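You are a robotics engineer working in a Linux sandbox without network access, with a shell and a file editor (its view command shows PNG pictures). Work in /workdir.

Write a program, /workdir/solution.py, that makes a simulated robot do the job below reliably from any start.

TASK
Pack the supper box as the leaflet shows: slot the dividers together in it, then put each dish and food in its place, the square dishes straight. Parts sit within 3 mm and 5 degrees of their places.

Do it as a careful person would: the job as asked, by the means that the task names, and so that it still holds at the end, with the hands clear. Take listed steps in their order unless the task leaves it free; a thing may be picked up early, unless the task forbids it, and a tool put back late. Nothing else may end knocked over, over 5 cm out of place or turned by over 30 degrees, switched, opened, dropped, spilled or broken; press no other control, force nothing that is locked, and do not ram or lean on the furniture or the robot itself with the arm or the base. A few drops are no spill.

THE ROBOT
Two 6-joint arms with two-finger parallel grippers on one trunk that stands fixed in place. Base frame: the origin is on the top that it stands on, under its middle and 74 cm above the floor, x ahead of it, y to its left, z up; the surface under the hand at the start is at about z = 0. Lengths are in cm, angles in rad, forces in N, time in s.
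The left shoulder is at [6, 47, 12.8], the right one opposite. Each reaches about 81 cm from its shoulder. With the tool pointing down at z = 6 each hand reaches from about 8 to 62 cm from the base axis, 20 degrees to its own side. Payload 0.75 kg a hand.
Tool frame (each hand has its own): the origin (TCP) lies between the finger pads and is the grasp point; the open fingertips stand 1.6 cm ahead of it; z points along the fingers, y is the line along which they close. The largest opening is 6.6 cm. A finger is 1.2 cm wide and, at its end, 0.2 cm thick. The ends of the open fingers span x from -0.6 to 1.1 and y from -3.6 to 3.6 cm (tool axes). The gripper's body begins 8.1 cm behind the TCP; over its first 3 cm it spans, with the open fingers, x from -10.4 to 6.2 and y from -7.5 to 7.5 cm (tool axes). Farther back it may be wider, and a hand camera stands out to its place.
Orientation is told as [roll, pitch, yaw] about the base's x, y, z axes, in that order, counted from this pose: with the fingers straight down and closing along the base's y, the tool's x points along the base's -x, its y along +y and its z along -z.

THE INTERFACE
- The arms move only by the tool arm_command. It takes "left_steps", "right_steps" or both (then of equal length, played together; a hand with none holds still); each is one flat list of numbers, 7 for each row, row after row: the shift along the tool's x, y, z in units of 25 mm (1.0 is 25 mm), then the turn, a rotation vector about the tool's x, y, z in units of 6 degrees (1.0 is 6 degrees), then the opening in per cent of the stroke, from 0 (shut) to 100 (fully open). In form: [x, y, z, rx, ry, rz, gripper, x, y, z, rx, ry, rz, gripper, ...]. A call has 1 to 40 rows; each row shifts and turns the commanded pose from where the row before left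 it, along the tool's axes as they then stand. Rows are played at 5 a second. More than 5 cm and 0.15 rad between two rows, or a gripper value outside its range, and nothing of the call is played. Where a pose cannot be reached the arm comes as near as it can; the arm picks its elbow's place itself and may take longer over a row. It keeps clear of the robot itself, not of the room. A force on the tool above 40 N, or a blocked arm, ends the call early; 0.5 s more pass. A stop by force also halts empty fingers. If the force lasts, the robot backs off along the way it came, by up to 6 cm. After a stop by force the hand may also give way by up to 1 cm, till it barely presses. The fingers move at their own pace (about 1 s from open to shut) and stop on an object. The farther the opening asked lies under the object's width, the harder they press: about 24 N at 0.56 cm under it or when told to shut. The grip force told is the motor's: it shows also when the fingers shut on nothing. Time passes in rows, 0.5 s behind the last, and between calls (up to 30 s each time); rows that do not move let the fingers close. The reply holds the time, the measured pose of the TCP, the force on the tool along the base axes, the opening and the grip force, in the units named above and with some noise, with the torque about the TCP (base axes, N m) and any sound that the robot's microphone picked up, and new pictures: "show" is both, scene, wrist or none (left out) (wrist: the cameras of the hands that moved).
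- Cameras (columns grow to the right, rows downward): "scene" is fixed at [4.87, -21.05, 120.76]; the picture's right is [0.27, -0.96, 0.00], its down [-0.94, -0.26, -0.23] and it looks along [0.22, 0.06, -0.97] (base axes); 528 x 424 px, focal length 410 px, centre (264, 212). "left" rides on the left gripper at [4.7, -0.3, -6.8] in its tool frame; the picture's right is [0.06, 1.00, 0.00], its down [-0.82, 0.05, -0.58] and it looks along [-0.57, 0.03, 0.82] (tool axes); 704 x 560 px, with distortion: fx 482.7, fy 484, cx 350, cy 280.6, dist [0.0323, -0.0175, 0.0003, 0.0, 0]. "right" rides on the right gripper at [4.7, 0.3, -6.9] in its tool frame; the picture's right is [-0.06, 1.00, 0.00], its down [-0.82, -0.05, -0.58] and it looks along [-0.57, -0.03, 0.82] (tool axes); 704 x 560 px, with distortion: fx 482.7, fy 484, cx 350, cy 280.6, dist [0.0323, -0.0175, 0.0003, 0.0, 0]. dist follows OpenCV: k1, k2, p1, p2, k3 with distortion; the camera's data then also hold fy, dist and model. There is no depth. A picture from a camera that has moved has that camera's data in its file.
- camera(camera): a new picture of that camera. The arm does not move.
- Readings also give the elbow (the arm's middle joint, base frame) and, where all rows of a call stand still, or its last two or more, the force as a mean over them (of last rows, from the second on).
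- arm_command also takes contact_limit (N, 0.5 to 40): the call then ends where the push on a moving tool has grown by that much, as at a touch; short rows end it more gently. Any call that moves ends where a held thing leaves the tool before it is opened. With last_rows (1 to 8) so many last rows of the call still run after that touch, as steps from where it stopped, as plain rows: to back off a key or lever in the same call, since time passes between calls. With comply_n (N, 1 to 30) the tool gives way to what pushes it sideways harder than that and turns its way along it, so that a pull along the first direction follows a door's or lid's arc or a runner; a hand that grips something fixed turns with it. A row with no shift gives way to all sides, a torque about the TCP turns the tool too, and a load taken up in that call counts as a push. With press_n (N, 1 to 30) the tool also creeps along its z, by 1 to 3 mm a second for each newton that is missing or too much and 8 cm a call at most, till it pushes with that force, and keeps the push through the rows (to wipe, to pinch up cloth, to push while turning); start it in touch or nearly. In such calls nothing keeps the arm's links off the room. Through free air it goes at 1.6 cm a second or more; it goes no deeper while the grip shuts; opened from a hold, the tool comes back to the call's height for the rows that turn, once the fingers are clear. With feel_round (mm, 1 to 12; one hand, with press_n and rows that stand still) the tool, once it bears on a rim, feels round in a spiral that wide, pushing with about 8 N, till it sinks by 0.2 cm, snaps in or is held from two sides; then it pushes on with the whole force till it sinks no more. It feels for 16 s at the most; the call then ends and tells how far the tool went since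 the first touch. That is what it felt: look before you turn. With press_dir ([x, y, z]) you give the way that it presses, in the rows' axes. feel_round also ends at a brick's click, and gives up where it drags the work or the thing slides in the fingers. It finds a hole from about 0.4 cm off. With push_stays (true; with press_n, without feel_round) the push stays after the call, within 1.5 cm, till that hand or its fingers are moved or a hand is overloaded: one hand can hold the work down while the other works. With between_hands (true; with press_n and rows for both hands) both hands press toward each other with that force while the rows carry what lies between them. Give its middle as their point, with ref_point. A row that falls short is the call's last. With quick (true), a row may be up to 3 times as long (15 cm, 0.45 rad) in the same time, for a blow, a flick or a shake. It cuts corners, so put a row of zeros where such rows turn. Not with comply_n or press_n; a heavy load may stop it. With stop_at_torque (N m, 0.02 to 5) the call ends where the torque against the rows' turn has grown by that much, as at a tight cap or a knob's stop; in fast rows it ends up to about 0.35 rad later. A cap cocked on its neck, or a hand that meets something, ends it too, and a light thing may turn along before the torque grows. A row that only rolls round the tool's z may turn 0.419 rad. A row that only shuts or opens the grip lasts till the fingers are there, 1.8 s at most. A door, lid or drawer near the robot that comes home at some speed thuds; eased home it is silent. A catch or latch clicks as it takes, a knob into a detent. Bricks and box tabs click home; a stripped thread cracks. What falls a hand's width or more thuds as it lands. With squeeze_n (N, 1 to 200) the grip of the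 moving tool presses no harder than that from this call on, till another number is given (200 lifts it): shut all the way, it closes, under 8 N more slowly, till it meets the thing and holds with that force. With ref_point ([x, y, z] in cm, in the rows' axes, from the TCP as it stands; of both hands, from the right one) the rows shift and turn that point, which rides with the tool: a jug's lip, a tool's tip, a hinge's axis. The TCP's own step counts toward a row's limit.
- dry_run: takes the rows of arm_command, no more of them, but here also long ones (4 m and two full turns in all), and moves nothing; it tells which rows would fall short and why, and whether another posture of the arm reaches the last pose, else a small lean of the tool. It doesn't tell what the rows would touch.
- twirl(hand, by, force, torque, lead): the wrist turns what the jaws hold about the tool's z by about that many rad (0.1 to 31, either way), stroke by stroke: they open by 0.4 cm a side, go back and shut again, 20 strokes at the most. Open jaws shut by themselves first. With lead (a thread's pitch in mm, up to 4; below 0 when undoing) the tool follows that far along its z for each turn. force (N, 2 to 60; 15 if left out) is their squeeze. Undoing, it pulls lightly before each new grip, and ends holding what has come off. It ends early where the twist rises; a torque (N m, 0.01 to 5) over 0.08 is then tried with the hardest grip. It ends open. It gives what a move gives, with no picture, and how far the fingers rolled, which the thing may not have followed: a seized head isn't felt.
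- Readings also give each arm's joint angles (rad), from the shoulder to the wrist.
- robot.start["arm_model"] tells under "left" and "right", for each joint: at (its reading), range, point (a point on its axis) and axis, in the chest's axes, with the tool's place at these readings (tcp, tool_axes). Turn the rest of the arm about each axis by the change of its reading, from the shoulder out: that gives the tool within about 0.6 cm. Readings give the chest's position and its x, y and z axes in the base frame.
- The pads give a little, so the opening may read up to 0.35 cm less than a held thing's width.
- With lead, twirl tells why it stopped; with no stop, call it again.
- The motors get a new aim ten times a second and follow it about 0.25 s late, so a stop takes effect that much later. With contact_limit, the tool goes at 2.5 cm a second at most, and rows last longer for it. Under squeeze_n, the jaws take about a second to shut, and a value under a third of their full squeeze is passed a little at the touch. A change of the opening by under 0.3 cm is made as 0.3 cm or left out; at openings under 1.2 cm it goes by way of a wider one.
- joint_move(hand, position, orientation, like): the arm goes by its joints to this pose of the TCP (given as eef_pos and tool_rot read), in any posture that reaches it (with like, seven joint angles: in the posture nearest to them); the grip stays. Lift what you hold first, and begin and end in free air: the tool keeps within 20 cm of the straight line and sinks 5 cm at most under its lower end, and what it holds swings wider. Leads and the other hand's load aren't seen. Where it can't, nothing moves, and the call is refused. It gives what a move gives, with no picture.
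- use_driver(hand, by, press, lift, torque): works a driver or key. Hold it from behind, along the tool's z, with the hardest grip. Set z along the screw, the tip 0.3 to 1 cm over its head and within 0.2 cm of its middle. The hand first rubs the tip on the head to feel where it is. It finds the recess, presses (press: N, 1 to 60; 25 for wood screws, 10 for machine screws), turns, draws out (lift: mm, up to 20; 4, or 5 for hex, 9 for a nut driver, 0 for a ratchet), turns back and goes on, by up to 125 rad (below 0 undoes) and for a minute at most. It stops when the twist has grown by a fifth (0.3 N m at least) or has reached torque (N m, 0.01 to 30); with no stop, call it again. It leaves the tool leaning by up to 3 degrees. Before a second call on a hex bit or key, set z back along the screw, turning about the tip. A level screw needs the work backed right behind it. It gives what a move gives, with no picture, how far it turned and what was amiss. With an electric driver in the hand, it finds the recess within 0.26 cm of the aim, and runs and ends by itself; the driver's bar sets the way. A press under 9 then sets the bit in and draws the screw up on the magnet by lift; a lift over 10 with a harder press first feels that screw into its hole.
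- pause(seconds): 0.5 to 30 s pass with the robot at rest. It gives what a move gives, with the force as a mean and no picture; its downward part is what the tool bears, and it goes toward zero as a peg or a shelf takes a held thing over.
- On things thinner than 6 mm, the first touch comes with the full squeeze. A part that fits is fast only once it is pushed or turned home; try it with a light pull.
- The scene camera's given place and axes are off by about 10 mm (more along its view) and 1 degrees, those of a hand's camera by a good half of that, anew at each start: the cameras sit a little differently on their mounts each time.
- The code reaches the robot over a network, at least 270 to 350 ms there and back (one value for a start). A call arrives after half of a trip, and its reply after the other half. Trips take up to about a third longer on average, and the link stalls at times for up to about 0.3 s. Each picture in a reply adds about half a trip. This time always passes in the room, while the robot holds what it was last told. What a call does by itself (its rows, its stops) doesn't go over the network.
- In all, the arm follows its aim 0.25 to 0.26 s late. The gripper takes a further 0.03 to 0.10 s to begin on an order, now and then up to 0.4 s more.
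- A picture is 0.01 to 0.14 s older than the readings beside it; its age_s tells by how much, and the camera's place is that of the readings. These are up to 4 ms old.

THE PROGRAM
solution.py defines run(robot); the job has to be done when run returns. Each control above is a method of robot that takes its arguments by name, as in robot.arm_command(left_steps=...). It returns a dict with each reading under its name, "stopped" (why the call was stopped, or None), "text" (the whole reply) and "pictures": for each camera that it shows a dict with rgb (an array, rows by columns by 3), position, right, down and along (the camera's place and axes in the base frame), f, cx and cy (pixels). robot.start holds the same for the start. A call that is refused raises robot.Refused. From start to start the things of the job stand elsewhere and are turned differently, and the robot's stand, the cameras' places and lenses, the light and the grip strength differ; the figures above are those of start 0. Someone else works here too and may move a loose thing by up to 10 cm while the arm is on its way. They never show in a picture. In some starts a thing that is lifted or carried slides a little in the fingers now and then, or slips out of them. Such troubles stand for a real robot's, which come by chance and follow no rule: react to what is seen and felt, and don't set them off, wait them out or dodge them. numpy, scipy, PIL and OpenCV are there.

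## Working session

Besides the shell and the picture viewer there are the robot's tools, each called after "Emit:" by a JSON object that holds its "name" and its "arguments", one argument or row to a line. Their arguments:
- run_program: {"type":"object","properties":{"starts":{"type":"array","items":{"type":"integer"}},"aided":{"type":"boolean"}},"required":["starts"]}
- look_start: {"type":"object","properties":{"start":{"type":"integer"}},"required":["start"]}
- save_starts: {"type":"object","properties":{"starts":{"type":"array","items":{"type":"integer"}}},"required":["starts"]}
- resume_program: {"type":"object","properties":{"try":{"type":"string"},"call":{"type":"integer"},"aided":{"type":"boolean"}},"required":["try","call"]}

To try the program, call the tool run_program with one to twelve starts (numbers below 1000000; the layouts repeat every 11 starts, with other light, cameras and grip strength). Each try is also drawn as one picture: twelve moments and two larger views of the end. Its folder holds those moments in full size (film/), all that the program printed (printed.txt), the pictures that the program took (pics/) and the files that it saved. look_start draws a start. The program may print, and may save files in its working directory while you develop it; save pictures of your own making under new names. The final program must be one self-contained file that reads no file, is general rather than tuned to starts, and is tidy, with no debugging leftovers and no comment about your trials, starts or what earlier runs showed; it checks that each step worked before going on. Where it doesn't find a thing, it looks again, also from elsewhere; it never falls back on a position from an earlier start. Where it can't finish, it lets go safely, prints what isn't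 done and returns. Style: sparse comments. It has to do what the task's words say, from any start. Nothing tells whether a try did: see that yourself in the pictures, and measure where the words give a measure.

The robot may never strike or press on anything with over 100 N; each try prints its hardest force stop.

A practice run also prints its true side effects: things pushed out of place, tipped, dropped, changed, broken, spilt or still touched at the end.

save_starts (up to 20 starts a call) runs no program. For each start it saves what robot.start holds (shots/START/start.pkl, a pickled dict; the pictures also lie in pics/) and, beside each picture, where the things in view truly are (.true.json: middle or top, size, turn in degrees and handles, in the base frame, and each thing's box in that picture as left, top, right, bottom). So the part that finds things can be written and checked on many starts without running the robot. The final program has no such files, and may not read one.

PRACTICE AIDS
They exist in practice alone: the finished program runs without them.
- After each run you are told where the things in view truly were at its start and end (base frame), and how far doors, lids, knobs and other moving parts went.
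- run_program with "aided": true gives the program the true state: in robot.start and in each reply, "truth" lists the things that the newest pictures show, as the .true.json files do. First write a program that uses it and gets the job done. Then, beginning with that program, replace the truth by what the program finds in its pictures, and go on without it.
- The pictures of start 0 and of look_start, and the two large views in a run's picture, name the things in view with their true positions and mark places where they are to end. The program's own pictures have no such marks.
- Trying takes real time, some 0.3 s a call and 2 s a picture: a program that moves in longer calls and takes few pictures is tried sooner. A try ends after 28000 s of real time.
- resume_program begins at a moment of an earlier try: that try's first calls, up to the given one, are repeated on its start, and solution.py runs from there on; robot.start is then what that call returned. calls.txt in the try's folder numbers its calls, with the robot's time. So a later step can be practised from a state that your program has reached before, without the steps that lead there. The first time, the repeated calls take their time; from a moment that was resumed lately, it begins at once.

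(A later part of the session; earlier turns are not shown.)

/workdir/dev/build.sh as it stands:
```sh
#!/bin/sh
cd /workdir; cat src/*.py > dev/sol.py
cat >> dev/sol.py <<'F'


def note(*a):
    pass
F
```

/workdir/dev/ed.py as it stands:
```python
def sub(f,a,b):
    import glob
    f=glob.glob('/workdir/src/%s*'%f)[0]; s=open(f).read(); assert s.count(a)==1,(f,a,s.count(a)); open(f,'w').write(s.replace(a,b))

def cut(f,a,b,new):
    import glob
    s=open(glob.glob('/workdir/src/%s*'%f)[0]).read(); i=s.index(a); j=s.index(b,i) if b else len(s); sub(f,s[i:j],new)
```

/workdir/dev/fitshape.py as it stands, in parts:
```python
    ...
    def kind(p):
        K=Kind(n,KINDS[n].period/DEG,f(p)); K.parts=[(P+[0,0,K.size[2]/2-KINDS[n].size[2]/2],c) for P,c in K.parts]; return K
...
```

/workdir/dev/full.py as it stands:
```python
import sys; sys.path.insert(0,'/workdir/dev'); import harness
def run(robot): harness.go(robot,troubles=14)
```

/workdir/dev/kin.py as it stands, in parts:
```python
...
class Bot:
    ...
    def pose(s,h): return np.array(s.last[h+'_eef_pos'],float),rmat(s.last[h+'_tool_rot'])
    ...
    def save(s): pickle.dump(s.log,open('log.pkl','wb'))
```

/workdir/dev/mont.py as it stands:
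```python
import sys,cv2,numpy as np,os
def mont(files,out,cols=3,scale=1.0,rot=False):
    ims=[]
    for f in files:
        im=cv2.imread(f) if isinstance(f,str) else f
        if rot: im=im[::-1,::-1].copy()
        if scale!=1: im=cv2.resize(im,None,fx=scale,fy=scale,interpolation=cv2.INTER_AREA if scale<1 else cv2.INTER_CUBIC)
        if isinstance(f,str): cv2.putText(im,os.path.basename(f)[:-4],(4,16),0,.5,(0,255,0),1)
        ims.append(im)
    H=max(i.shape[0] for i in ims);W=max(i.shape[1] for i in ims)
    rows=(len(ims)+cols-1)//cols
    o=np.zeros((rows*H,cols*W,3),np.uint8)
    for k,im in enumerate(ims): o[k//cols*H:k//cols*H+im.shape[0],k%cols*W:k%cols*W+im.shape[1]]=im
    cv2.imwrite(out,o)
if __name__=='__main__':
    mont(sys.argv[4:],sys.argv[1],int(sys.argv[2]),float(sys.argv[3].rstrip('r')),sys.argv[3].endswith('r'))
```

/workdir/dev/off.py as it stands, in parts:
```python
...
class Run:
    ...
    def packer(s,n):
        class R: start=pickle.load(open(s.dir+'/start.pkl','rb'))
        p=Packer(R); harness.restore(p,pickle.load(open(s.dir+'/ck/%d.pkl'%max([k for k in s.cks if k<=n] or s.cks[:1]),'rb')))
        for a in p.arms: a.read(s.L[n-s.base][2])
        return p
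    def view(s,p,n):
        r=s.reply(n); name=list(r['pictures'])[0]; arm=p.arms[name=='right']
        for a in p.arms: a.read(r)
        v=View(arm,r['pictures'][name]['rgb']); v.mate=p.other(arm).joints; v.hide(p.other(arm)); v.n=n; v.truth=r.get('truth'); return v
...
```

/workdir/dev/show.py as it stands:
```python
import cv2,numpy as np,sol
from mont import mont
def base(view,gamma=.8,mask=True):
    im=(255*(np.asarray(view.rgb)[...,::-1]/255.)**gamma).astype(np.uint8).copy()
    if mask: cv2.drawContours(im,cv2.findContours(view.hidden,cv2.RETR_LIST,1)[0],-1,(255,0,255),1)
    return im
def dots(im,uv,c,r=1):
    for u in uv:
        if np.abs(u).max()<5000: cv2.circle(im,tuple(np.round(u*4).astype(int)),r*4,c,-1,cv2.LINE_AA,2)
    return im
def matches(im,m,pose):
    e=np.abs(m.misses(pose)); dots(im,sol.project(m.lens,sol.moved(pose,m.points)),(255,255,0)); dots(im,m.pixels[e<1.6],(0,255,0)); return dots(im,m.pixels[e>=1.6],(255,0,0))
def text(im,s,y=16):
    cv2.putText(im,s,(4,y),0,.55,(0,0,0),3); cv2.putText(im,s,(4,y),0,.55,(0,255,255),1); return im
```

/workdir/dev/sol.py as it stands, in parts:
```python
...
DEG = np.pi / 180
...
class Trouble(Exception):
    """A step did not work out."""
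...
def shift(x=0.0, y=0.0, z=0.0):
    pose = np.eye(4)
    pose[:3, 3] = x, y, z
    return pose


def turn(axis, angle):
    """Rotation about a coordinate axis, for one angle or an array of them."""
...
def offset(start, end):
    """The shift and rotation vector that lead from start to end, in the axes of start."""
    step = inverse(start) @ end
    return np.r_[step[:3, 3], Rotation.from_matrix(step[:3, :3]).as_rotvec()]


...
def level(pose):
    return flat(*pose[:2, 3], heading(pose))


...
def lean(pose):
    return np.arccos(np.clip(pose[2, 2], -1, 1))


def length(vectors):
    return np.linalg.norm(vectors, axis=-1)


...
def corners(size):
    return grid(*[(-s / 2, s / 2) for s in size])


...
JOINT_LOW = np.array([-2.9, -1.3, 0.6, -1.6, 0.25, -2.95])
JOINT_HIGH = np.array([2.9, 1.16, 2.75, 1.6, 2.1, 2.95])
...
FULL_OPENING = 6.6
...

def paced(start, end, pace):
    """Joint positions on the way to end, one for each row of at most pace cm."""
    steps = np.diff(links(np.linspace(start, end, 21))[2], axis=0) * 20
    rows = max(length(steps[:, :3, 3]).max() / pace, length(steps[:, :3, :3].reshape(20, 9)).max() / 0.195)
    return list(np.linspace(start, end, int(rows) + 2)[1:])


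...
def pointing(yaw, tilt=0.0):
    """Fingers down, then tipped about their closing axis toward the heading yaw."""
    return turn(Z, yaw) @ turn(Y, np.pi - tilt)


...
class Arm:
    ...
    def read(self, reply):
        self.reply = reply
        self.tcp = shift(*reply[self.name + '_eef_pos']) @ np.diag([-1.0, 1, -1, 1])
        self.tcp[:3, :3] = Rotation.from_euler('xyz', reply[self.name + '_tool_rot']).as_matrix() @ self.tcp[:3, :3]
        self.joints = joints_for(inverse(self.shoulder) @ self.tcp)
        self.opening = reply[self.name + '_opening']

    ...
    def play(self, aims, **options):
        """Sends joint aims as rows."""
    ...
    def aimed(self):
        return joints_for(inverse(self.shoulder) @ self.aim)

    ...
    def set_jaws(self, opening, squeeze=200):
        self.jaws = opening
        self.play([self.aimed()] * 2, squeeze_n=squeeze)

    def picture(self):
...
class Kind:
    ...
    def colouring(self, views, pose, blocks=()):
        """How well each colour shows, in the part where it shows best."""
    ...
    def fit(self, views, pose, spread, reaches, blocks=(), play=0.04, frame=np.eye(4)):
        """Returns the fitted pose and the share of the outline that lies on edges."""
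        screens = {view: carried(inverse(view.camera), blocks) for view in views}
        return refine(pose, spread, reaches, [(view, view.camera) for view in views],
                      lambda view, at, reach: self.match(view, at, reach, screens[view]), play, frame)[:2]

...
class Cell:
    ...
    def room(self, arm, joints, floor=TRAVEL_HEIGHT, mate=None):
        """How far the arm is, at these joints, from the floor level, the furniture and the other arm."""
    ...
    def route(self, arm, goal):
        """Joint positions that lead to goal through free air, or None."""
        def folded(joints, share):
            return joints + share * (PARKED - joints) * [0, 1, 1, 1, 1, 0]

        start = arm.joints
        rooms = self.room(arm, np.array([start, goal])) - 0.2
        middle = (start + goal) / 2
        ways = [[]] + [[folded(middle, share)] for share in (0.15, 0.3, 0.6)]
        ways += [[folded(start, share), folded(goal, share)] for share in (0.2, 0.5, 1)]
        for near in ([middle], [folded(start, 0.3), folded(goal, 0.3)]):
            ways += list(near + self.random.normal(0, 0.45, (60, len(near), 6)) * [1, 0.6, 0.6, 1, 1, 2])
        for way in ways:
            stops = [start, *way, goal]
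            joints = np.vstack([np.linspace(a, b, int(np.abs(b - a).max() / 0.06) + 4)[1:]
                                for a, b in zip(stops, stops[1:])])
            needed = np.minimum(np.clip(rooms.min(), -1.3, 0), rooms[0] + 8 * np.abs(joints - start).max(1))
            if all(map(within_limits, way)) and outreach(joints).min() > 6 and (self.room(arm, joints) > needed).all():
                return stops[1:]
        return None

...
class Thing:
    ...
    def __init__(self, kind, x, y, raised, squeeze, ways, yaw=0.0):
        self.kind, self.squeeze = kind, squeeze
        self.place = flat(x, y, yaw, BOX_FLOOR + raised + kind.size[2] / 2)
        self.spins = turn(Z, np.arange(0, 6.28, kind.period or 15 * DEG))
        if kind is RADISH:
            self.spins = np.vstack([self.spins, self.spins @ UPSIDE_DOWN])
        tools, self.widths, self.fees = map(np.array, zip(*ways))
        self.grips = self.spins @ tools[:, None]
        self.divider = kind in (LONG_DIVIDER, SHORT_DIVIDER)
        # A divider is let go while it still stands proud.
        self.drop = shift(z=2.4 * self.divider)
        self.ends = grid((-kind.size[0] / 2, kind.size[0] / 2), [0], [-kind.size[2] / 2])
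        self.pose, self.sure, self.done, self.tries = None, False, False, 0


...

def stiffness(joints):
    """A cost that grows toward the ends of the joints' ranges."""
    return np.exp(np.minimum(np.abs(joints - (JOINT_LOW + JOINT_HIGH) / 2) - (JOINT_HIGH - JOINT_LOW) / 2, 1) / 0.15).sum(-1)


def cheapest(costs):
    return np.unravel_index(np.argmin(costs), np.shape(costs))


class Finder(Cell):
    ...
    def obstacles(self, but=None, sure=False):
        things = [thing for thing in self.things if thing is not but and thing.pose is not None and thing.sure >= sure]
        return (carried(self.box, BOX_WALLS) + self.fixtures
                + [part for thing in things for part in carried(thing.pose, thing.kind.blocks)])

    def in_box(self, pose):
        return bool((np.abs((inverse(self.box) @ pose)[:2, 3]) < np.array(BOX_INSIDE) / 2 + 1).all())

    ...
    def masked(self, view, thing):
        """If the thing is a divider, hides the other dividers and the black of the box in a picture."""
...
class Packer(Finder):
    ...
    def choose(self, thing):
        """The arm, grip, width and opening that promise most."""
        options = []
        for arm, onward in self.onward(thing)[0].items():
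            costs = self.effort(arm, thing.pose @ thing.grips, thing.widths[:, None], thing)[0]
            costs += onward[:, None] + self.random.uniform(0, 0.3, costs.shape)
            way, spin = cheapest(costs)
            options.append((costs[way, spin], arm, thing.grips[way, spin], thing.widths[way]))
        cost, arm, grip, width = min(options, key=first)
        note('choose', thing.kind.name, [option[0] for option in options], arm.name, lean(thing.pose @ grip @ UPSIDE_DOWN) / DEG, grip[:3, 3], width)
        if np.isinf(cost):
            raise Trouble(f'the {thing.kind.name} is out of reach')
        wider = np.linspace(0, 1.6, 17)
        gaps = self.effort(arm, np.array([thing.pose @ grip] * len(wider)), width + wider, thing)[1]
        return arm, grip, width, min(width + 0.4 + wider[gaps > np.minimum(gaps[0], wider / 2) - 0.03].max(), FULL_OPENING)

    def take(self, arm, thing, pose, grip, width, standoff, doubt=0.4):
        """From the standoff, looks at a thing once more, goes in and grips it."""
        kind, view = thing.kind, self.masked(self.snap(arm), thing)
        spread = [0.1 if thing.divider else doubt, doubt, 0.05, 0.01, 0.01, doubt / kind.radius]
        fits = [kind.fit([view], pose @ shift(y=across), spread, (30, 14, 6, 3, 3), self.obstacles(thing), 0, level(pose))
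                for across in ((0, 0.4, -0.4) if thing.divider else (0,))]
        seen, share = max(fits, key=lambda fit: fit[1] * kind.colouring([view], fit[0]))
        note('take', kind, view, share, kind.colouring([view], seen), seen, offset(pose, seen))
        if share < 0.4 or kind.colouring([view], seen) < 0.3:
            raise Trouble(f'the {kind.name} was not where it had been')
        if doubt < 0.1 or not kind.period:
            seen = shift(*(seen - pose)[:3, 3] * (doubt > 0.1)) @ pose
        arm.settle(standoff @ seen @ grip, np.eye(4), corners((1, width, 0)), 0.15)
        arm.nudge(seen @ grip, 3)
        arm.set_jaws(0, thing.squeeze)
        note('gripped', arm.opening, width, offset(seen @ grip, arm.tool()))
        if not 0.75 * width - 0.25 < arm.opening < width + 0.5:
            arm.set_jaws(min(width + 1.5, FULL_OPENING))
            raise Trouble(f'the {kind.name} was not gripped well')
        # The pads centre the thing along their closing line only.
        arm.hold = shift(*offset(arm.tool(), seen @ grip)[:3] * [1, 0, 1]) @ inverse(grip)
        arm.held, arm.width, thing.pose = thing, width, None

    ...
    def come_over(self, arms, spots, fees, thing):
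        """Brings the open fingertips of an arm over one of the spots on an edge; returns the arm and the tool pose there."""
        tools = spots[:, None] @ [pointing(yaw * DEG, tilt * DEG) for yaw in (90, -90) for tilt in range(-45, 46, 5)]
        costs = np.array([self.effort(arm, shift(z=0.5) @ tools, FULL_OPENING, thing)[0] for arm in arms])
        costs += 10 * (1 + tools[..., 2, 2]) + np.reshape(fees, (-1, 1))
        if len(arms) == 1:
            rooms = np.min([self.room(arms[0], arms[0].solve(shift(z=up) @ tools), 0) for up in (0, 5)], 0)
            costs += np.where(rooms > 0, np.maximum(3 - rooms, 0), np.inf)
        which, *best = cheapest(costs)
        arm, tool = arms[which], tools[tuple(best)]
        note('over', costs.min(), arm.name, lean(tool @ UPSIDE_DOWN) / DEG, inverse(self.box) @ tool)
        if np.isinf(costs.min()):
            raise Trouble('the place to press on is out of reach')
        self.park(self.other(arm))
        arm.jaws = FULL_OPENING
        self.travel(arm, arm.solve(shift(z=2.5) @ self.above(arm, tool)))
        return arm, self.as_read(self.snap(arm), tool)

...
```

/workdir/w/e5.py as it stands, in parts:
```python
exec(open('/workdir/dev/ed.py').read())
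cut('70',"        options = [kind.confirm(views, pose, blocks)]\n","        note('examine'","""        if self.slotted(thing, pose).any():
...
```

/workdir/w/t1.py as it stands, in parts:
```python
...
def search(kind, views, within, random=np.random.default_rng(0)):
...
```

```bash
cd /workdir; cat dev/harness.py; python3 - <<'E'
from PIL import Image
import glob
d=glob.glob('/workdir/runs/055_start88*')[0]
ims=[Image.open(d+'/ov/'+f) for f in ('104_take.jpg','140_take.jpg')]
o=Image.new('RGB',(1408,560)); o.paste(ims[0],(0,0)); o.paste(ims[1],(704,0)); o.save('/tmp/m.png')
E
```

```text
"""dev wrapper: logging, overlays, checkpoints"""
import sys,os,pickle,time,traceback,glob
sys.path.insert(0,'/workdir/dev')
import sol; from sol import *
from rec import Rec,Replay,load,unpack,End
import show
from mont import mont
np.set_printoptions(precision=2,suppress=True,linewidth=250)
NAMES={BOWL:"little blue bowl",WHITE_DISH:"square white dish",GREEN_DISH:"square green dish",RADISH:"simmered radish round",SALMON:"grilled salmon piece",OMELETTE:"rolled omelette slice",RICE:"moulded rice cake",POT:"lidded soy pot",SWEET:"pink bean sweet",LONG_DIVIDER:'long divider',SHORT_DIVIDER:'short divider'}
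ARM=('errors','aim','sag','band','way','jaws','hold','width','gain')
def state(p):
    return dict(arms=[{**{k:getattr(a,k) for k in ARM},'held':a.held and p.things.index(a.held)} for a in p.arms],things=[{k:v for k,v in vars(t).items() if k in('pose','sure','tries','done')} for t in p.things],
                rest={k:v for k,v in vars(p).items() if k not in('arms','things')})
def restore(p,S):
    for a,d in zip(p.arms,S['arms']):
        for k in ARM: setattr(a,k,d.get(k,np.zeros(6)))
        a.set_errors(d['errors']); a.held=None if d['held'] is None else p.things[d['held']]
    for t,d in zip(p.things,S['things']): vars(t).update(d if isinstance(d,dict) else dict(pose=d[0],sure=d[1]))
    vars(p).update(S['rest'])
def overlay(v,kind,pose):
    im=show.base(v); p=inverse(v.camera)@pose
    try:
        P,_,_=kind.outline(p,90); show.dots(im,project(v.lens,moved(p,P)),(255,255,0))
    except Exception: pass
    return im
class Log:
    def __init__(s,robot,base=0,pics=True):
        s.r=robot; s.f=open('log.txt','w'); s.base=base; s.p=None; s.t0=time.time(); s.k=0; s.pics=pics; os.makedirs('ov',exist_ok=True); os.makedirs('ck',exist_ok=True)
    def fmt(s,a):
        if isinstance(a,(View,Packer)): return ''
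        if isinstance(a,Thing): return a.kind.name
        if isinstance(a,Kind): return a.name
        if isinstance(a,(float,np.floating)): return '%.2f'%a
        if isinstance(a,(list,tuple)): return ' '.join(s.fmt(b) for b in a)
        if isinstance(a,np.ndarray) and a.shape==(4,4): return '<%.2f %.2f %.2f y%.1f t%.1f>'%(*a[:3,3],heading(a)/DEG,lean(a)/DEG)
        if isinstance(a,np.ndarray): return ' '.join(str(a).split())
        return str(a)
    def truth(s,kind,pose):
        s.d=None; T=[t for t in s.r.last.get('truth') or [] if t['name']==NAMES.get(kind)]; B=s.r.truth.get('lacquer supper box')
        if not T or not B or s.p.box is None: return ''
        tb=flat(*B['centre'][:2],B['yaw']*DEG); tb=tb@turn(Z,np.pi*(tb[:2,0]@s.p.box[:2,0]<0)); M=s.p.box@inverse(tb)
        t=min(T,key=lambda t:length(moved(M,np.array([t['centre']]))[0]-pose[:3,3])); tp=M@flat(*t['centre'][:2],t['yaw']*DEG,t['centre'][2]); per=kind.period/DEG
        s.d=level(pose)[:3,:3].T@(tp-pose)[:3,3]
        return ' TRUE d%s y%.1f t%d'%(s.fmt(level(pose)[:3,:3].T@(tp-pose)[:3,3]),((heading(tp)-heading(pose))/DEG+per/2)%per-per/2 if per else 0,t['tilt'])
    def __call__(s,tag,*a):
        n=s.base+s.r.n; line=s.fmt(a)
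        kind=next((x for x in a if isinstance(x,Kind)),None); pose=next((x for x in a if isinstance(x,np.ndarray) and x.shape==(4,4)),None)
        views=[v for x in a for v in (x if isinstance(x,list) else [x]) if isinstance(v,View)]
        if kind and pose is not None:
            line+=s.truth(kind,pose)
            if views and s.pics: mont([show.text(overlay(v,kind,pose),'%d %s'%(n,tag)) for v in views],'ov/%03d_%s.jpg'%(n,tag),len(views))
        if tag=='step': pickle.dump(state(a[0]),open('ck/%d.pkl'%n,'wb'))
        s.f.write('%d t%.0f r%.0f %s %s\n'%(n,s.r.last['time_s'],time.time()-s.t0,tag,' '.join(line.split()))); s.f.flush()
        if s.r.n>s.calls and tag=='step': raise Abort()
class Abort(BaseException): pass
def go(robot,resume=None,body=None,record=True,troubles=6,cheat=False,calls=1600):
    robot=Rec(robot) if record else robot; log=Log(robot,resume[1] if resume else 0); sol.note=log; log.calls=calls
    left=[troubles]
    def pr(*a):
        log('PRINT',*a); left[0]-='dropped' not in a[0]
        if left[0]<0: raise Abort()
    sol.print=pr
    init=Packer.__init__
    def hooked(p,r):
        log.p=p
        if resume:
            now=r.start; r.start=pickle.load(open('/workdir/runs/%s/start.pkl'%resume[0],'rb')); init(p,r)
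            restore(p,pickle.load(open('/workdir/runs/%s/ck/%d.pkl'%resume,'rb')))
            for a in p.arms: a.read(now)
        else: init(p,r)
        pickle.dump(r.start,open('start.pkl','wb'))
    Packer.__init__=hooked
    if cheat:
        watch=Packer.watch
        def cheated(p,arm,*a):
            out=watch(p,arm,*a); pose=arm.tool()@arm.hold; log.truth(arm.held.kind,pose)
            if log.d is not None and abs(log.d[0])>.25: log('CHEAT',log.d); arm.hold=arm.hold@shift(log.d[0])
            return out
        Packer.watch=cheated
    if resume: Packer.take_stock=lambda p:None
    try: body(Packer(robot)) if body else sol.run(robot)
    except Abort: log('ABORT')
    except Exception: log('CRASH',traceback.format_exc()); print('CRASH')
    finally: Packer.__init__=init
def auto(robot,cands):
    for name,n in cands:
        r=load('/workdir/runs/%s/rec.pkl'%name); base=int(open('/workdir/runs/%s/log.txt'%name).readline().split()[0]) if 'calibrated' not in open('/workdir/runs/%s/log.txt'%name).read() else 0
        if n-base<len(r) and all(np.abs(np.subtract(r[n-base][2][h+'_eef_pos'],robot.start[h+'_eef_pos'])).max()<.5 for h in('left','right')): return name,n
    raise SystemExit('no match')
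def stocked(batch):
    """replaces take_stock by what an earlier batch found on the same start"""
    def take_stock(p):
        mine=p.arms[0].robot.start['pictures']['scene']['rgb'].astype(float)
        d=min(glob.glob('/workdir/runs/%s_*'%batch),key=lambda d:np.abs(pickle.load(open(d+'/start.pkl','rb'))['pictures']['scene']['rgb']-mine).mean())
        S=pickle.load(open(d+'/ck/%d.pkl'%min(int(os.path.basename(f)[:-4]) for f in glob.glob(d+'/ck/*.pkl')),'rb'))
        for a,s in zip(p.arms,S['arms']): a.set_errors(s['errors']); a.gain=s['gain']
        for t,s in zip(p.things,S['things']): vars(t).update(s)
        vars(p).update(S['rest']); sol.note('calibrated',p.box)
    Packer.take_stock=take_stock
def dropper(robot,which,call,part,after=None):
    """dev only: lets the thing fall in the call-th long move after it was gripped"""
    follow=Arm.follow; count=[0]
    def hooked(arm,path,pace=3.5,learn=0.0):
        p=sol.note.p
        if count[0]>=0 and arm.held is p.things[which] and length((arm.tool(path[-1])-arm.tool())[:3,3])>4:
            count[0]+=1
            if count[0]>call:
                count[0]=-1; P=np.vstack([arm.joints,*path]); s=np.r_[0,np.cumsum(length(np.diff(P,axis=0)))]; t=part*s[-1]
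                follow(arm,[*P[1:][s[1:]<t],np.array([np.interp(t,s,c) for c in P.T])],pace); sol.note('DROP',arm.load())
                jaws=arm.jaws; arm.set_jaws(min(arm.width+2,6.6)); arm.jaws=jaws; raise Trouble('dropped')
        follow(arm,path,pace,learn)
    Arm.follow=hooked
def drops(plan):
    """dev only: plan maps a thing's number to [long moves before the fall, part of that move]"""
    follow=Arm.follow
    def hooked(arm,path,pace=3.5,learn=0.0):
        p=sol.note.p; k=p.things.index(arm.held) if arm.held else None
        if k in plan and length((arm.tool(path[-1])-arm.tool())[:3,3])>4:
            plan[k][0]-=1
            if plan[k][0]<0:
                P=np.vstack([arm.joints,*path]); s=np.r_[0,np.cumsum(length(np.diff(P,axis=0)))]; t=plan.pop(k)[1]*s[-1]
                follow(arm,[*P[1:][s[1:]<t],np.array([np.interp(t,s,c) for c in P.T])],pace); sol.note('DROP',p.things[k],arm.load())
                jaws=arm.jaws; arm.set_jaws(min(arm.width+2,6.6)); arm.jaws=jaws; raise Trouble('dropped')
        follow(arm,path,pace,learn)
    Arm.follow=hooked
```

View /tmp/m.png

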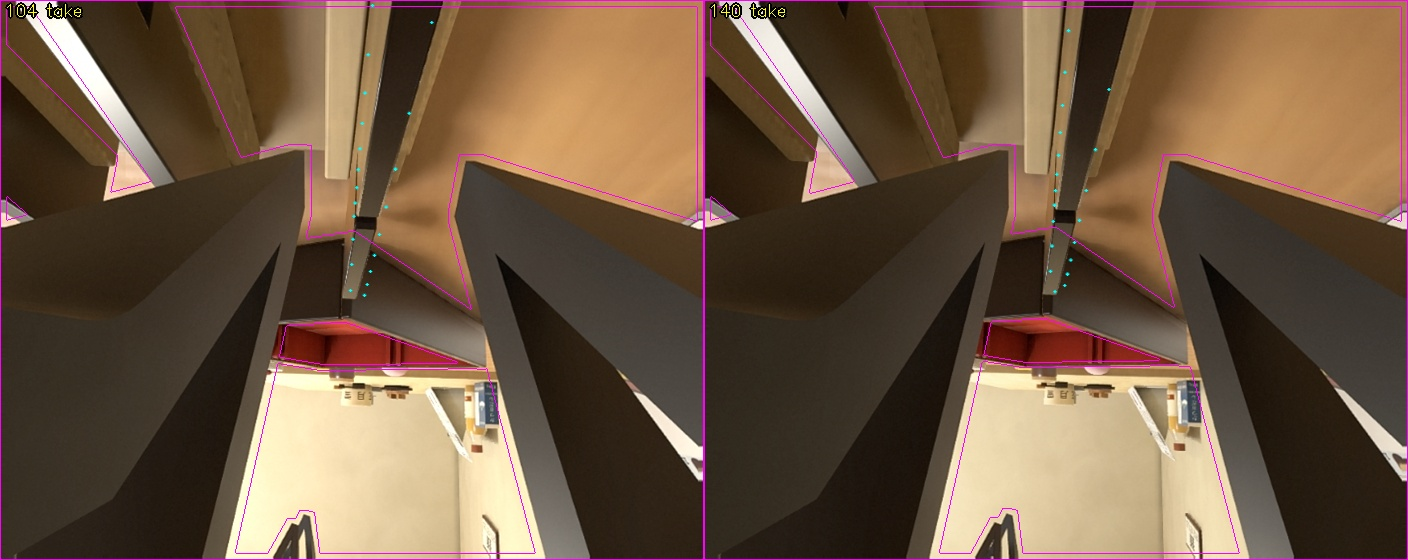

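```bash
cd /workdir; cat > /tmp/a.py <<'E'
exec(open('/workdir/dev/off.py').read())
import re
def job(d):
    name=os.path.basename(d); R=Run(name); out=[]
    lines=[l for l in open(d+'/log.txt') if re.search(r' take (long|short) divider',l)]
    for l in lines[:8]:
        n=int(l.split()[0]); p=R.packer(n); v=R.view(p,n)
        m=re.search(r'<(\S+) (\S+) (\S+) y(\S+) t(\S+)> \[([^\]]*)\]',l); c=np.array([float(m[i]) for i in (1,2,3)])
        T=[t for t in p.things[:3] if t.pose is not None and length(t.pose[:3,3]-c)<1.5]
        if not T: continue
        t=T[0]; pose=t.pose; kind=t.kind
        if p.in_box(pose): continue
        v=p.masked(v,t); spread=[0.1,.4,.05,.01,.01,.4/kind.radius]; bl=p.obstacles(t)
        res=[]
        for starts in ([(a,0,(30,14,6,3,3)) for a in (0,.4,-.4)], [(a,0,(10,6,3,3)) for a in (0,.15,-.15,.3,-.3,.45,-.45)], [(a,0,r) for a in (0,.2,-.2,.4,-.4) for r in ((30,14,6,3,3),(10,6,3,3))]):
            fits=[kind.fit([v],pose@shift(y=a)@turn(Z,b),spread,r,bl,0,level(pose)) for a,b,r in starts]
            seen,share=max(fits,key=lambda f:f[1]*kind.colouring([v],f[0])); o=offset(pose,seen)
            res.append('%.2f %.2f %5.2f %4.1f'%(share,kind.colouring([v],seen),o[1],o[5]/DEG))
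        out.append('%s %4d %s t%2.0f | '%(name,n,kind.name[:4],lean(pose)/DEG)+' | '.join(res))
    return out
from multiprocessing import Pool
with Pool(2) as P:
    for o in P.imap(job,sorted(glob.glob('/workdir/runs/05[45]_*'))):
        for l in o: print(l)
E
python3 /tmp/a.py
```

```text
054_start78  126 long t 0 | 1.00 1.00 -0.02  0.1 | 1.00 1.00 -0.02  0.1 | 1.00 1.00 -0.02  0.1
054_start78  223 shor t 0 | 0.95 1.00 -0.01  0.1 | 0.95 1.00 -0.01  0.1 | 0.95 1.00 -0.01  0.1
054_start78  555 shor t 0 | 1.00 1.00 -0.03 -0.0 | 1.00 1.00 -0.03 -0.0 | 1.00 1.00 -0.03 -0.0
054_start79  105 long t 0 | 0.83 1.00  0.00  0.1 | 0.83 1.00  0.00  0.1 | 0.83 1.00  0.00  0.1
054_start79  218 shor t 0 | 0.95 1.00  0.01  0.3 | 0.95 1.00  0.01  0.3 | 0.95 1.00  0.01  0.3
054_start79  315 shor t 1 | 1.00 1.00  0.04  0.1 | 1.00 1.00  0.04  0.1 | 1.00 1.00  0.04  0.1
054_start80  112 long t 0 | 0.75 1.00  0.03 -0.0 | 0.75 1.00  0.03 -0.0 | 0.75 1.00  0.03 -0.0
054_start80  393 shor t 1 | 0.79 1.00 -0.02 -0.1 | 0.79 1.00 -0.02 -0.1 | 0.79 1.00 -0.02 -0.1
054_start80  485 shor t 1 | 0.89 1.00 -0.02  0.0 | 0.89 1.00 -0.02  0.0 | 0.89 1.00 -0.02  0.0
054_start81  105 long t 1 | 0.94 1.00  0.09  0.0 | 0.94 1.00  0.09  0.0 | 0.94 1.00  0.09  0.0
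054_start81  187 shor t 1 | 0.58 1.00 -0.01  0.0 | 1.00 1.00 -0.02 -0.0 | 1.00 1.00 -0.02 -0.0
054_start81  293 shor t 1 | 1.00 1.00 -0.04 -0.0 | 1.00 1.00 -0.04 -0.0 | 1.00 1.00 -0.04 -0.0
054_start82  106 long t 0 | 0.73 1.00  0.02  0.0 | 0.73 1.00  0.02  0.0 | 0.73 1.00  0.02  0.0
054_start82  188 shor t 0 | 0.98 1.00 -0.11  0.3 | 0.98 1.00 -0.11  0.3 | 0.98 1.00 -0.11  0.3
054_start82  304 shor t 0 | 1.00 1.00 -0.08  0.3 | 1.00 1.00 -0.08  0.3 | 1.00 1.00 -0.08  0.3
054_start83  106 long t 0 | 0.83 0.94  0.00  0.2 | 0.83 0.94  0.00  0.2 | 0.83 0.94  0.00  0.2
054_start83  183 shor t 0 | 0.97 0.98  0.00  0.2 | 0.97 0.98  0.00  0.2 | 0.97 0.98  0.00  0.2
054_start83  368 shor t 0 | 0.86 1.00  0.07  0.0 | 0.86 1.00  0.07  0.0 | 0.86 1.00  0.07  0.0
054_start84  104 long t 1 | 0.85 0.96 -0.00  0.2 | 0.89 0.96 -0.00  0.2 | 0.89 0.96 -0.00  0.2
054_start84  176 shor t 0 | 0.88 1.00  0.00  0.1 | 0.88 1.00  0.00  0.1 | 0.88 1.00  0.00  0.1
054_start84  373 shor t 1 | 0.88 1.00 -0.03  0.0 | 0.88 1.00 -0.03  0.0 | 0.88 1.00 -0.03  0.0
054_start85  105 long t 0 | 0.83 1.00  0.07  0.2 | 0.81 1.00  0.06  0.2 | 1.00 1.00  0.01 -0.1
054_start85  242 shor t 1 | 0.85 1.00  0.01  0.0 | 1.00 1.00 -0.02 -0.1 | 0.85 1.00  0.01  0.0
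054_start85  328 shor t 1 | 0.85 1.00  0.03 -0.1 | 0.85 1.00  0.03 -0.1 | 0.85 1.00  0.03 -0.1
054_start86  105 long t 0 | 0.70 1.00 -0.03  0.4 | 0.81 1.00  0.03  0.1 | 0.81 1.00  0.03  0.1
054_start86  195 shor t 1 | 0.82 1.00 -0.02 -0.2 | 0.82 1.00 -0.02 -0.2 | 0.82 1.00 -0.02 -0.2
054_start86  282 shor t 0 | 0.76 1.00 -0.02  0.3 | 0.75 1.00 -0.02  0.3 | 0.76 1.00 -0.02  0.3
054_start87  104 long t 1 | 0.54 1.00 -0.05  0.1 | 0.60 1.00  0.61  0.0 | 0.60 1.00  0.61  0.0
054_start87  195 shor t 1 | 0.89 1.00 -0.00 -0.2 | 0.89 1.00 -0.00 -0.2 | 1.00 1.00  0.03  0.0
054_start87  334 shor t 1 | 0.50 1.00  0.00 -0.0 | 0.80 1.00  0.61 -0.1 | 0.75 1.00  0.61 -0.1
055_start88  104 long t 0 | 0.20 0.72 -0.01  1.6 | 0.45 0.67 -0.00 -0.0 | 0.45 0.67 -0.00 -0.0
055_start88  116 long t 0 | 0.10 0.61  0.03  1.8 | 0.40 0.67  0.02 -0.1 | 0.40 0.67  0.02 -0.1
055_start88  128 long t 0 | 0.20 0.77  0.04  1.4 | 0.45 0.67  0.03 -0.1 | 0.50 0.67  0.03 -0.1
055_start88  140 long t 0 | 0.35 0.93  0.03  1.3 | 0.35 0.93  0.04  1.2 | 0.35 0.94  0.03  1.3
055_start88  152 long t 0 | 0.20 0.77  0.00  1.6 | 0.45 0.77  0.01 -0.1 | 0.45 0.77  0.01 -0.1
055_start88  164 long t 0 | 0.20 0.71  0.03  1.5 | 0.45 0.67  0.02  0.0 | 0.45 0.67  0.02  0.0
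055_start88  176 long t 0 | 0.25 0.74  0.05  1.7 | 0.55 0.62  0.03 -0.1 | 0.55 0.62  0.03 -0.1
055_start88  188 long t 0 | 0.20 0.75  0.04  1.5 | 0.50 0.67  0.04 -0.2 | 0.50 0.67  0.04 -0.1
055_start89  105 long t 0 | 0.90 1.00  0.06  0.2 | 0.90 1.00  0.06  0.2 | 0.90 1.00  0.06  0.2
055_start89  186 shor t 1 | 1.00 1.00  0.04 -0.1 | 1.00 1.00  0.04 -0.1 | 1.00 1.00  0.04 -0.1
055_start89  393 shor t 0 | 1.00 1.00 -0.03 -0.0 | 1.00 1.00 -0.03 -0.0 | 1.00 1.00 -0.03 -0.0
055_start90  111 long t 0 | 0.74 1.00 -0.05 -0.1 | 0.71 1.00 -0.05 -0.0 | 0.74 1.00 -0.05 -0.1
055_start90  262 shor t 1 | 0.77 1.00  0.00  0.1 | 0.77 1.00  0.00  0.1 | 0.77 1.00  0.00  0.1
055_start90  358 shor t 1 | 0.62 1.00 -0.05  0.2 | 1.00 0.78  0.60 -0.0 | 1.00 0.78  0.60  0.0
055_start91  106 long t 0 | 0.80 1.00  0.03  0.1 | 0.80 1.00 -0.56  0.1 | 0.80 1.00  0.03  0.1
055_start91  300 shor t 0 | 0.96 1.00  0.00  0.1 | 0.96 1.00  0.00  0.1 | 0.96 1.00  0.00  0.1
055_start91  400 shor t 0 | 0.93 1.00 -0.00  0.1 | 0.93 1.00 -0.00  0.1 | 0.93 1.00 -0.00  0.1
055_start92  106 long t 1 | 0.85 1.00  0.06  0.1 | 0.93 1.00  0.00  0.3 | 0.85 1.00  0.06  0.1
055_start92  174 shor t 0 | 0.69 1.00 -0.02  0.0 | 1.00 1.00 -0.61 -0.1 | 1.00 1.00 -0.61 -0.1
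055_start92  280 shor t 0 | 0.75 1.00 -0.06  0.4 | 0.73 1.00 -0.06  0.4 | 0.75 1.00 -0.06  0.4
055_start93  104 long t 1 | 0.90 1.00 -0.00  0.1 | 0.90 1.00 -0.00  0.1 | 0.90 1.00 -0.00  0.1
055_start93  344 shor t 1 | 0.95 1.00 -0.03 -0.3 | 0.95 1.00 -0.03 -0.3 | 0.95 1.00 -0.03 -0.3
055_start93  378 shor t 1 | 0.87 1.00 -0.04 -0.1 | 0.87 1.00 -0.04 -0.1 | 0.87 1.00 -0.04 -0.1
055_start93  495 shor t60 | 1.00 1.00 -0.13  0.2 | 1.00 1.00 -0.11  0.3 | 1.00 1.00 -0.13  0.2
055_start93  515 shor t121 | 1.00 1.00 -0.19  0.2 | 1.00 1.00 -0.16  0.1 | 1.00 1.00 -0.17  0.1
055_start93  535 shor t92 | 0.97 1.00  0.02  0.0 | 1.00 1.00  0.09  0.6 | 1.00 1.00  0.11  0.8
055_start94  105 long t 0 | 0.82 1.00 -0.03  0.2 | 0.93 1.00 -0.02  0.2 | 0.82 1.00 -0.03  0.2
055_start94  174 shor t 0 | 0.88 1.00 -0.00  0.4 | 0.88 1.00 -0.00  0.4 | 0.88 1.00 -0.00  0.4
055_start94  346 shor t 0 | 0.75 1.00 -0.01  0.1 | 0.75 1.00 -0.01  0.1 | 0.75 1.00 -0.01  0.1
055_start95  105 long t 0 | 0.86 1.00 -0.01  0.3 | 0.86 1.00 -0.01  0.3 | 0.89 1.00 -0.01  0.3
055_start95  201 shor t 0 | 1.00 1.00  0.01  0.2 | 1.00 1.00  0.01  0.2 | 1.00 1.00  0.01  0.2
055_start95  308 shor t 0 | 0.58 1.00  0.01 -0.4 | 0.66 1.00  0.04 -0.1 | 0.66 1.00  0.05 -0.1
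055_start96  104 long t 1 | 0.82 1.00 -0.02 -0.2 | 0.82 1.00 -0.03 -0.2 | 0.82 1.00 -0.02 -0.2
055_start96  187 shor t 0 | 0.94 1.00 -0.16 -0.1 | 0.94 1.00 -0.16 -0.1 | 0.94 1.00 -0.16 -0.1
055_start96  274 shor t 1 | 0.78 1.00 -0.04 -0.4 | 0.78 1.00 -0.04 -0.4 | 0.78 1.00 -0.04 -0.4
055_start97  105 long t 0 | 0.90 1.00  0.01 -0.1 | 0.90 0.99  0.01 -0.1 | 0.90 1.00  0.01 -0.1
055_start97  184 shor t 0 | 0.90 1.00  0.04 -0.0 | 0.90 1.00  0.04 -0.0 | 0.90 1.00  0.04 -0.0
055_start97  280 shor t 0 | 0.90 1.00 -0.01 -0.1 | 0.90 1.00 -0.01 -0.1 | 0.90 1.00 -0.01 -0.1
055_start98  105 long t 1 | 0.50 1.00  0.03 -0.0 | 0.50 1.00  0.03 -0.0 | 0.50 1.00  0.03 -0.0
055_start98  196 shor t 1 | 0.80 1.00 -0.01 -0.0 | 0.74 1.00 -0.01 -0.0 | 0.80 1.00 -0.01 -0.0
055_start98  323 shor t 1 | 0.97 1.00  0.02 -0.1 | 0.97 1.00  0.02 -0.1 | 0.97 1.00  0.02 -0.1
```

```bash
cd /workdir; python3 - <<'E'
s=open('/tmp/a.py').read()
a=s.index("        for starts in"); b=s.index("            seen,share")
s=s[:a]+"""        for yaw,starts in ((.4/kind.radius,[(a,0,(30,14,6,3,3)) for a in (0,.4,-.4)]), (.008,[(a,0,(30,14,6,3,3)) for a in (0,.4,-.4)]), (.4/kind.radius,[(a,0,(r,14,6,3,3)) for a,r in ((0,6),(0,30),(.4,30),(-.4,30))])):
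            spread[5]=yaw
            fits=[kind.fit([v],pose@shift(y=a)@turn(Z,b),spread,r,bl,0,level(pose)) for a,b,r in starts]
"""+s[b:]
open('/tmp/a.py','w').write(s)
E
python3 /tmp/a.py | awk '{ if ($0 ~ /start88/ || ($(NF-3)!=$(NF-8)) || ($(NF-3)!=$(NF-13))) print }'
```

```text
054_start85  105 long t 0 | 0.83 1.00  0.07  0.2 | 0.79 1.00  0.06  0.2 | 0.83 1.00  0.07  0.2
054_start86  105 long t 0 | 0.70 1.00 -0.03  0.4 | 0.77 1.00  0.04  0.0 | 0.70 1.00 -0.03  0.4
054_start87  104 long t 1 | 0.54 1.00 -0.05  0.1 | 0.56 1.00 -0.05 -0.0 | 0.54 1.00 -0.06  0.1
054_start87  195 shor t 1 | 0.89 1.00 -0.00 -0.2 | 1.00 1.00  0.03  0.0 | 1.00 1.00  0.03  0.0
054_start87  334 shor t 1 | 0.50 1.00  0.00 -0.0 | 0.53 1.00  0.00  0.0 | 0.50 1.00  0.00 -0.0
055_start88  104 long t 0 | 0.20 0.72 -0.01  1.6 | 0.45 0.67 -0.00 -0.0 | 0.20 0.72 -0.00  1.6
055_start88  116 long t 0 | 0.10 0.61  0.03  1.8 | 0.40 0.67  0.02 -0.1 | 0.10 0.68  0.03  1.3
055_start88  128 long t 0 | 0.20 0.77  0.04  1.4 | 0.40 0.67  0.03 -0.1 | 0.25 0.77  0.04  1.0
055_start88  140 long t 0 | 0.35 0.93  0.03  1.3 | 0.45 0.67  0.02 -0.1 | 0.35 0.93  0.03  1.3
055_start88  152 long t 0 | 0.20 0.77  0.00  1.6 | 0.45 0.77  0.01 -0.1 | 0.20 0.80  0.01  1.5
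055_start88  164 long t 0 | 0.20 0.71  0.03  1.5 | 0.45 0.67  0.02  0.0 | 0.20 0.71  0.03  1.5
055_start88  176 long t 0 | 0.25 0.74  0.05  1.7 | 0.55 0.62  0.03 -0.1 | 0.25 0.75  0.05  1.6
055_start88  188 long t 0 | 0.20 0.75  0.04  1.5 | 0.50 0.67  0.04 -0.1 | 0.45 0.67  0.03 -0.1
055_start90  111 long t 0 | 0.74 1.00 -0.05 -0.1 | 0.71 1.00 -0.05 -0.0 | 0.74 1.00 -0.05 -0.1
055_start90  262 shor t 1 | 0.77 1.00  0.00  0.1 | 0.79 1.00  0.00  0.1 | 0.77 1.00  0.00  0.1
055_start90  358 shor t 1 | 0.62 1.00 -0.05  0.2 | 0.64 1.00 -0.05  0.2 | 0.62 1.00 -0.05  0.2
055_start91  106 long t 0 | 0.80 1.00  0.03  0.1 | 0.75 1.00  0.03  0.0 | 0.80 1.00  0.03  0.1
055_start92  174 shor t 0 | 0.69 1.00 -0.02  0.0 | 0.67 1.00 -0.02 -0.0 | 0.69 1.00 -0.02  0.0
055_start94  105 long t 0 | 0.82 1.00 -0.03  0.2 | 0.79 1.00 -0.03  0.2 | 0.82 1.00 -0.03  0.2
055_start95  105 long t 0 | 0.86 1.00 -0.01  0.3 | 0.72 1.00 -0.02  0.2 | 0.86 1.00 -0.01  0.3
055_start95  308 shor t 0 | 0.58 1.00  0.01 -0.4 | 0.66 1.00  0.05 -0.1 | 0.58 1.00  0.01 -0.4
```

```bash
cd /workdir; cp -r src w/src_055; cat > /tmp/e.py <<'E'
exec(open('/workdir/dev/ed.py').read())
sub('20','''        self.jaws = opening
        self.play([self.aimed()] * 2, squeeze_n=squeeze)
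''','''        """Sets the jaws and waits till they stand still."""
        self.jaws, before = opening, np.inf
        while abs(self.opening - before) > 0.15:
            before = self.opening
            self.play([self.aimed()] * 2, squeeze_n=squeeze)
''')
sub('60','''        start = arm.joints
        rooms =''','''        start = arm.joints
        if self.room(arm, start) < 0:
            steps = self.random.normal(0, 0.04, (200, 6))
            start = start + steps[np.argmax(self.room(arm, start + steps) - stiffness(start + steps) - 10 * length(steps))]
        rooms =''')
sub('60','''                return stops[1:]''','''                return stops''')
sub('60','''"""Joint positions that lead to goal through free air, or None."""''','''"""Joint positions that lead away from anything too near and to goal through free air, or None."""''')
cut('70','def stiffness(joints):','def cheapest','')
sub('20','''def paced(start, end, pace):''','''def stiffness(joints):
    """A cost that grows toward the ends of the joints' ranges."""
    return np.exp(np.minimum(np.abs(joints - (JOINT_LOW + JOINT_HIGH) / 2) - (JOINT_HIGH - JOINT_LOW) / 2, 1) / 0.15).sum(-1)


def paced(start, end, pace):''')
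sub('80','''        spread = [0.1 if thing.divider else doubt, doubt, 0.05, 0.01, 0.01, doubt / kind.radius]
''','''        along, yaw = (0.1, 0.008) if thing.divider else (doubt, doubt / kind.radius)
        spread = [along, doubt, 0.05, 0.01, 0.01, yaw]
''')
sub('80','''            raise Trouble(f'the {kind.name} was not where it had been')
''','''            # What other views keep confirming is in the end taken on their word.
            thing.balks, seen = thing.balks + 1, pose
            if thing.balks % 4:
                raise Trouble(f'the {kind.name} was not where it had been')
''')
sub('80','self.random.uniform(0, 0.3, costs.shape)','self.random.uniform(0, 0.3 + thing.balks, costs.shape)')
sub('80','''            arm.set_jaws(min(width + 1.5, FULL_OPENING))
''','''            thing.balks += 1
            arm.set_jaws(min(width + 1.5, FULL_OPENING))
''')
sub('70','''        self.pose, self.sure, self.done, self.tries = None, False, False, 0
''','''        self.pose, self.sure, self.done = None, False, False
        self.tries, self.balks = 0, 0
''')
sub('80','''        tools = spots[:, None] @ [pointing(yaw * DEG, tilt * DEG) for yaw in (90, -90) for tilt in range(-45, 46, 5)]
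''','''        # Tilted fingertips bear with their lower corners.
        tools = spots[:, None] @ [pointing(yaw * DEG, tilt * DEG) @ shift(np.clip(-tilt / 65, -0.45, 0.45))
                                  for yaw in (90, -90) for tilt in range(-45, 46, 5)]
''')
E
python3 /tmp/e.py; sed -i "s/if k in('pose','sure','tries','done')/if k in('pose','sure','tries','done','balks')/" dev/harness.py; sh dev/build.sh; grep -h " over " runs/05[0-5]*/log.txt | awk '{print $7}' | sort -n | uniq -c | tr '\n' ';'; grep -h -A12 " over .* \(2[5-9]\|3.\|4.\)\.00 <" runs/05[0-5]*/log.txt | grep -E " (over|press) " | cut -c1-110 | head -70
```

```text
     81 0.00;     10 5.00;      1 10.00;      7 15.00;      4 20.00;      2 30.00;      1 45.00;345 t841 r696 over 14.04 left 30.00 <4.60 -9.30 4.40 y90.0 t150.0>
352 t859 r716 press 10 [ 0.03 -0.01 -0. ] 1.90 1.60 10.70
353 t860 r718 press 14 [ 0.05 0.02 -0.02] 0.90 1.30 12.00
354 t862 r719 press 18 [ 0.04 0.07 -0.04] 0.00 -0.40 17.50
355 t863 r721 press 22 [ 0.05 0.1 -0.07] 0.90 1.40 20.20
356 t864 r723 press 26 [ 0.06 0.11 -0.08] 1.60 1.50 27.10
402 t968 r831 over 14.60 left 30.00 <13.80 -5.00 4.40 y180.0 t150.0>
409 t985 r854 press 10 [ 0.01 -0. 0. ] -3.50 3.80 7.30
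410 t987 r856 press 14 [ 0.01 0. -0.02] -3.40 3.50 12.50
411 t988 r858 press 18 [ 0.02 0.04 -0.05] -1.90 1.80 15.80
412 t990 r860 press 22 [ 0. 0.05 -0.07] -1.20 2.70 20.50
413 t991 r862 press 26 [ 0.03 0.16 -0.15] -1.40 2.70 25.40
454 t1084 r969 over 6.93 right 45.00 <4.60 9.30 4.40 y-90.0 t135.0>
462 t1105 r996 press 6 [-0.21 0.02 -0.2 ] -1.30 0.60 3.10
463 t1107 r997 press 10 [-0.24 0.04 -0.24] -1.70 -2.10 3.30
464 t1108 r999 press 10 [-0.61 -0.01 -1.04] -0.50 1.30 1.90
465 t1110 r1001 press 10 [-0.58 -0.2 -2.19] -0.10 1.10 0.50
```

```bash
cd /workdir; sed -i 's/0.3 + thing.balks, costs/0.3 + thing.balks \/ 2, costs/' src/80_packer.py; sh dev/build.sh; cp dev/full.py solution.py; cat dev/report.sh
```

```text
cd /workdir; date; python3 dev/score.py $1; python3 dev/brief.py $1 | sed 's/ green:e white:e blue:e omele:e salmo:e radis:e bean:e soy:e rice:e!/ OK/; s/ [a-z]*:Ppe\b//g'; grep -H "PRINT\|CRASH" runs/$1_*/log.txt | grep -v "is packed" | awk '{$2="";$3="";$4="";print}' | cut -c15-150; python3 dev/boxmoves.py $1 0.7
```

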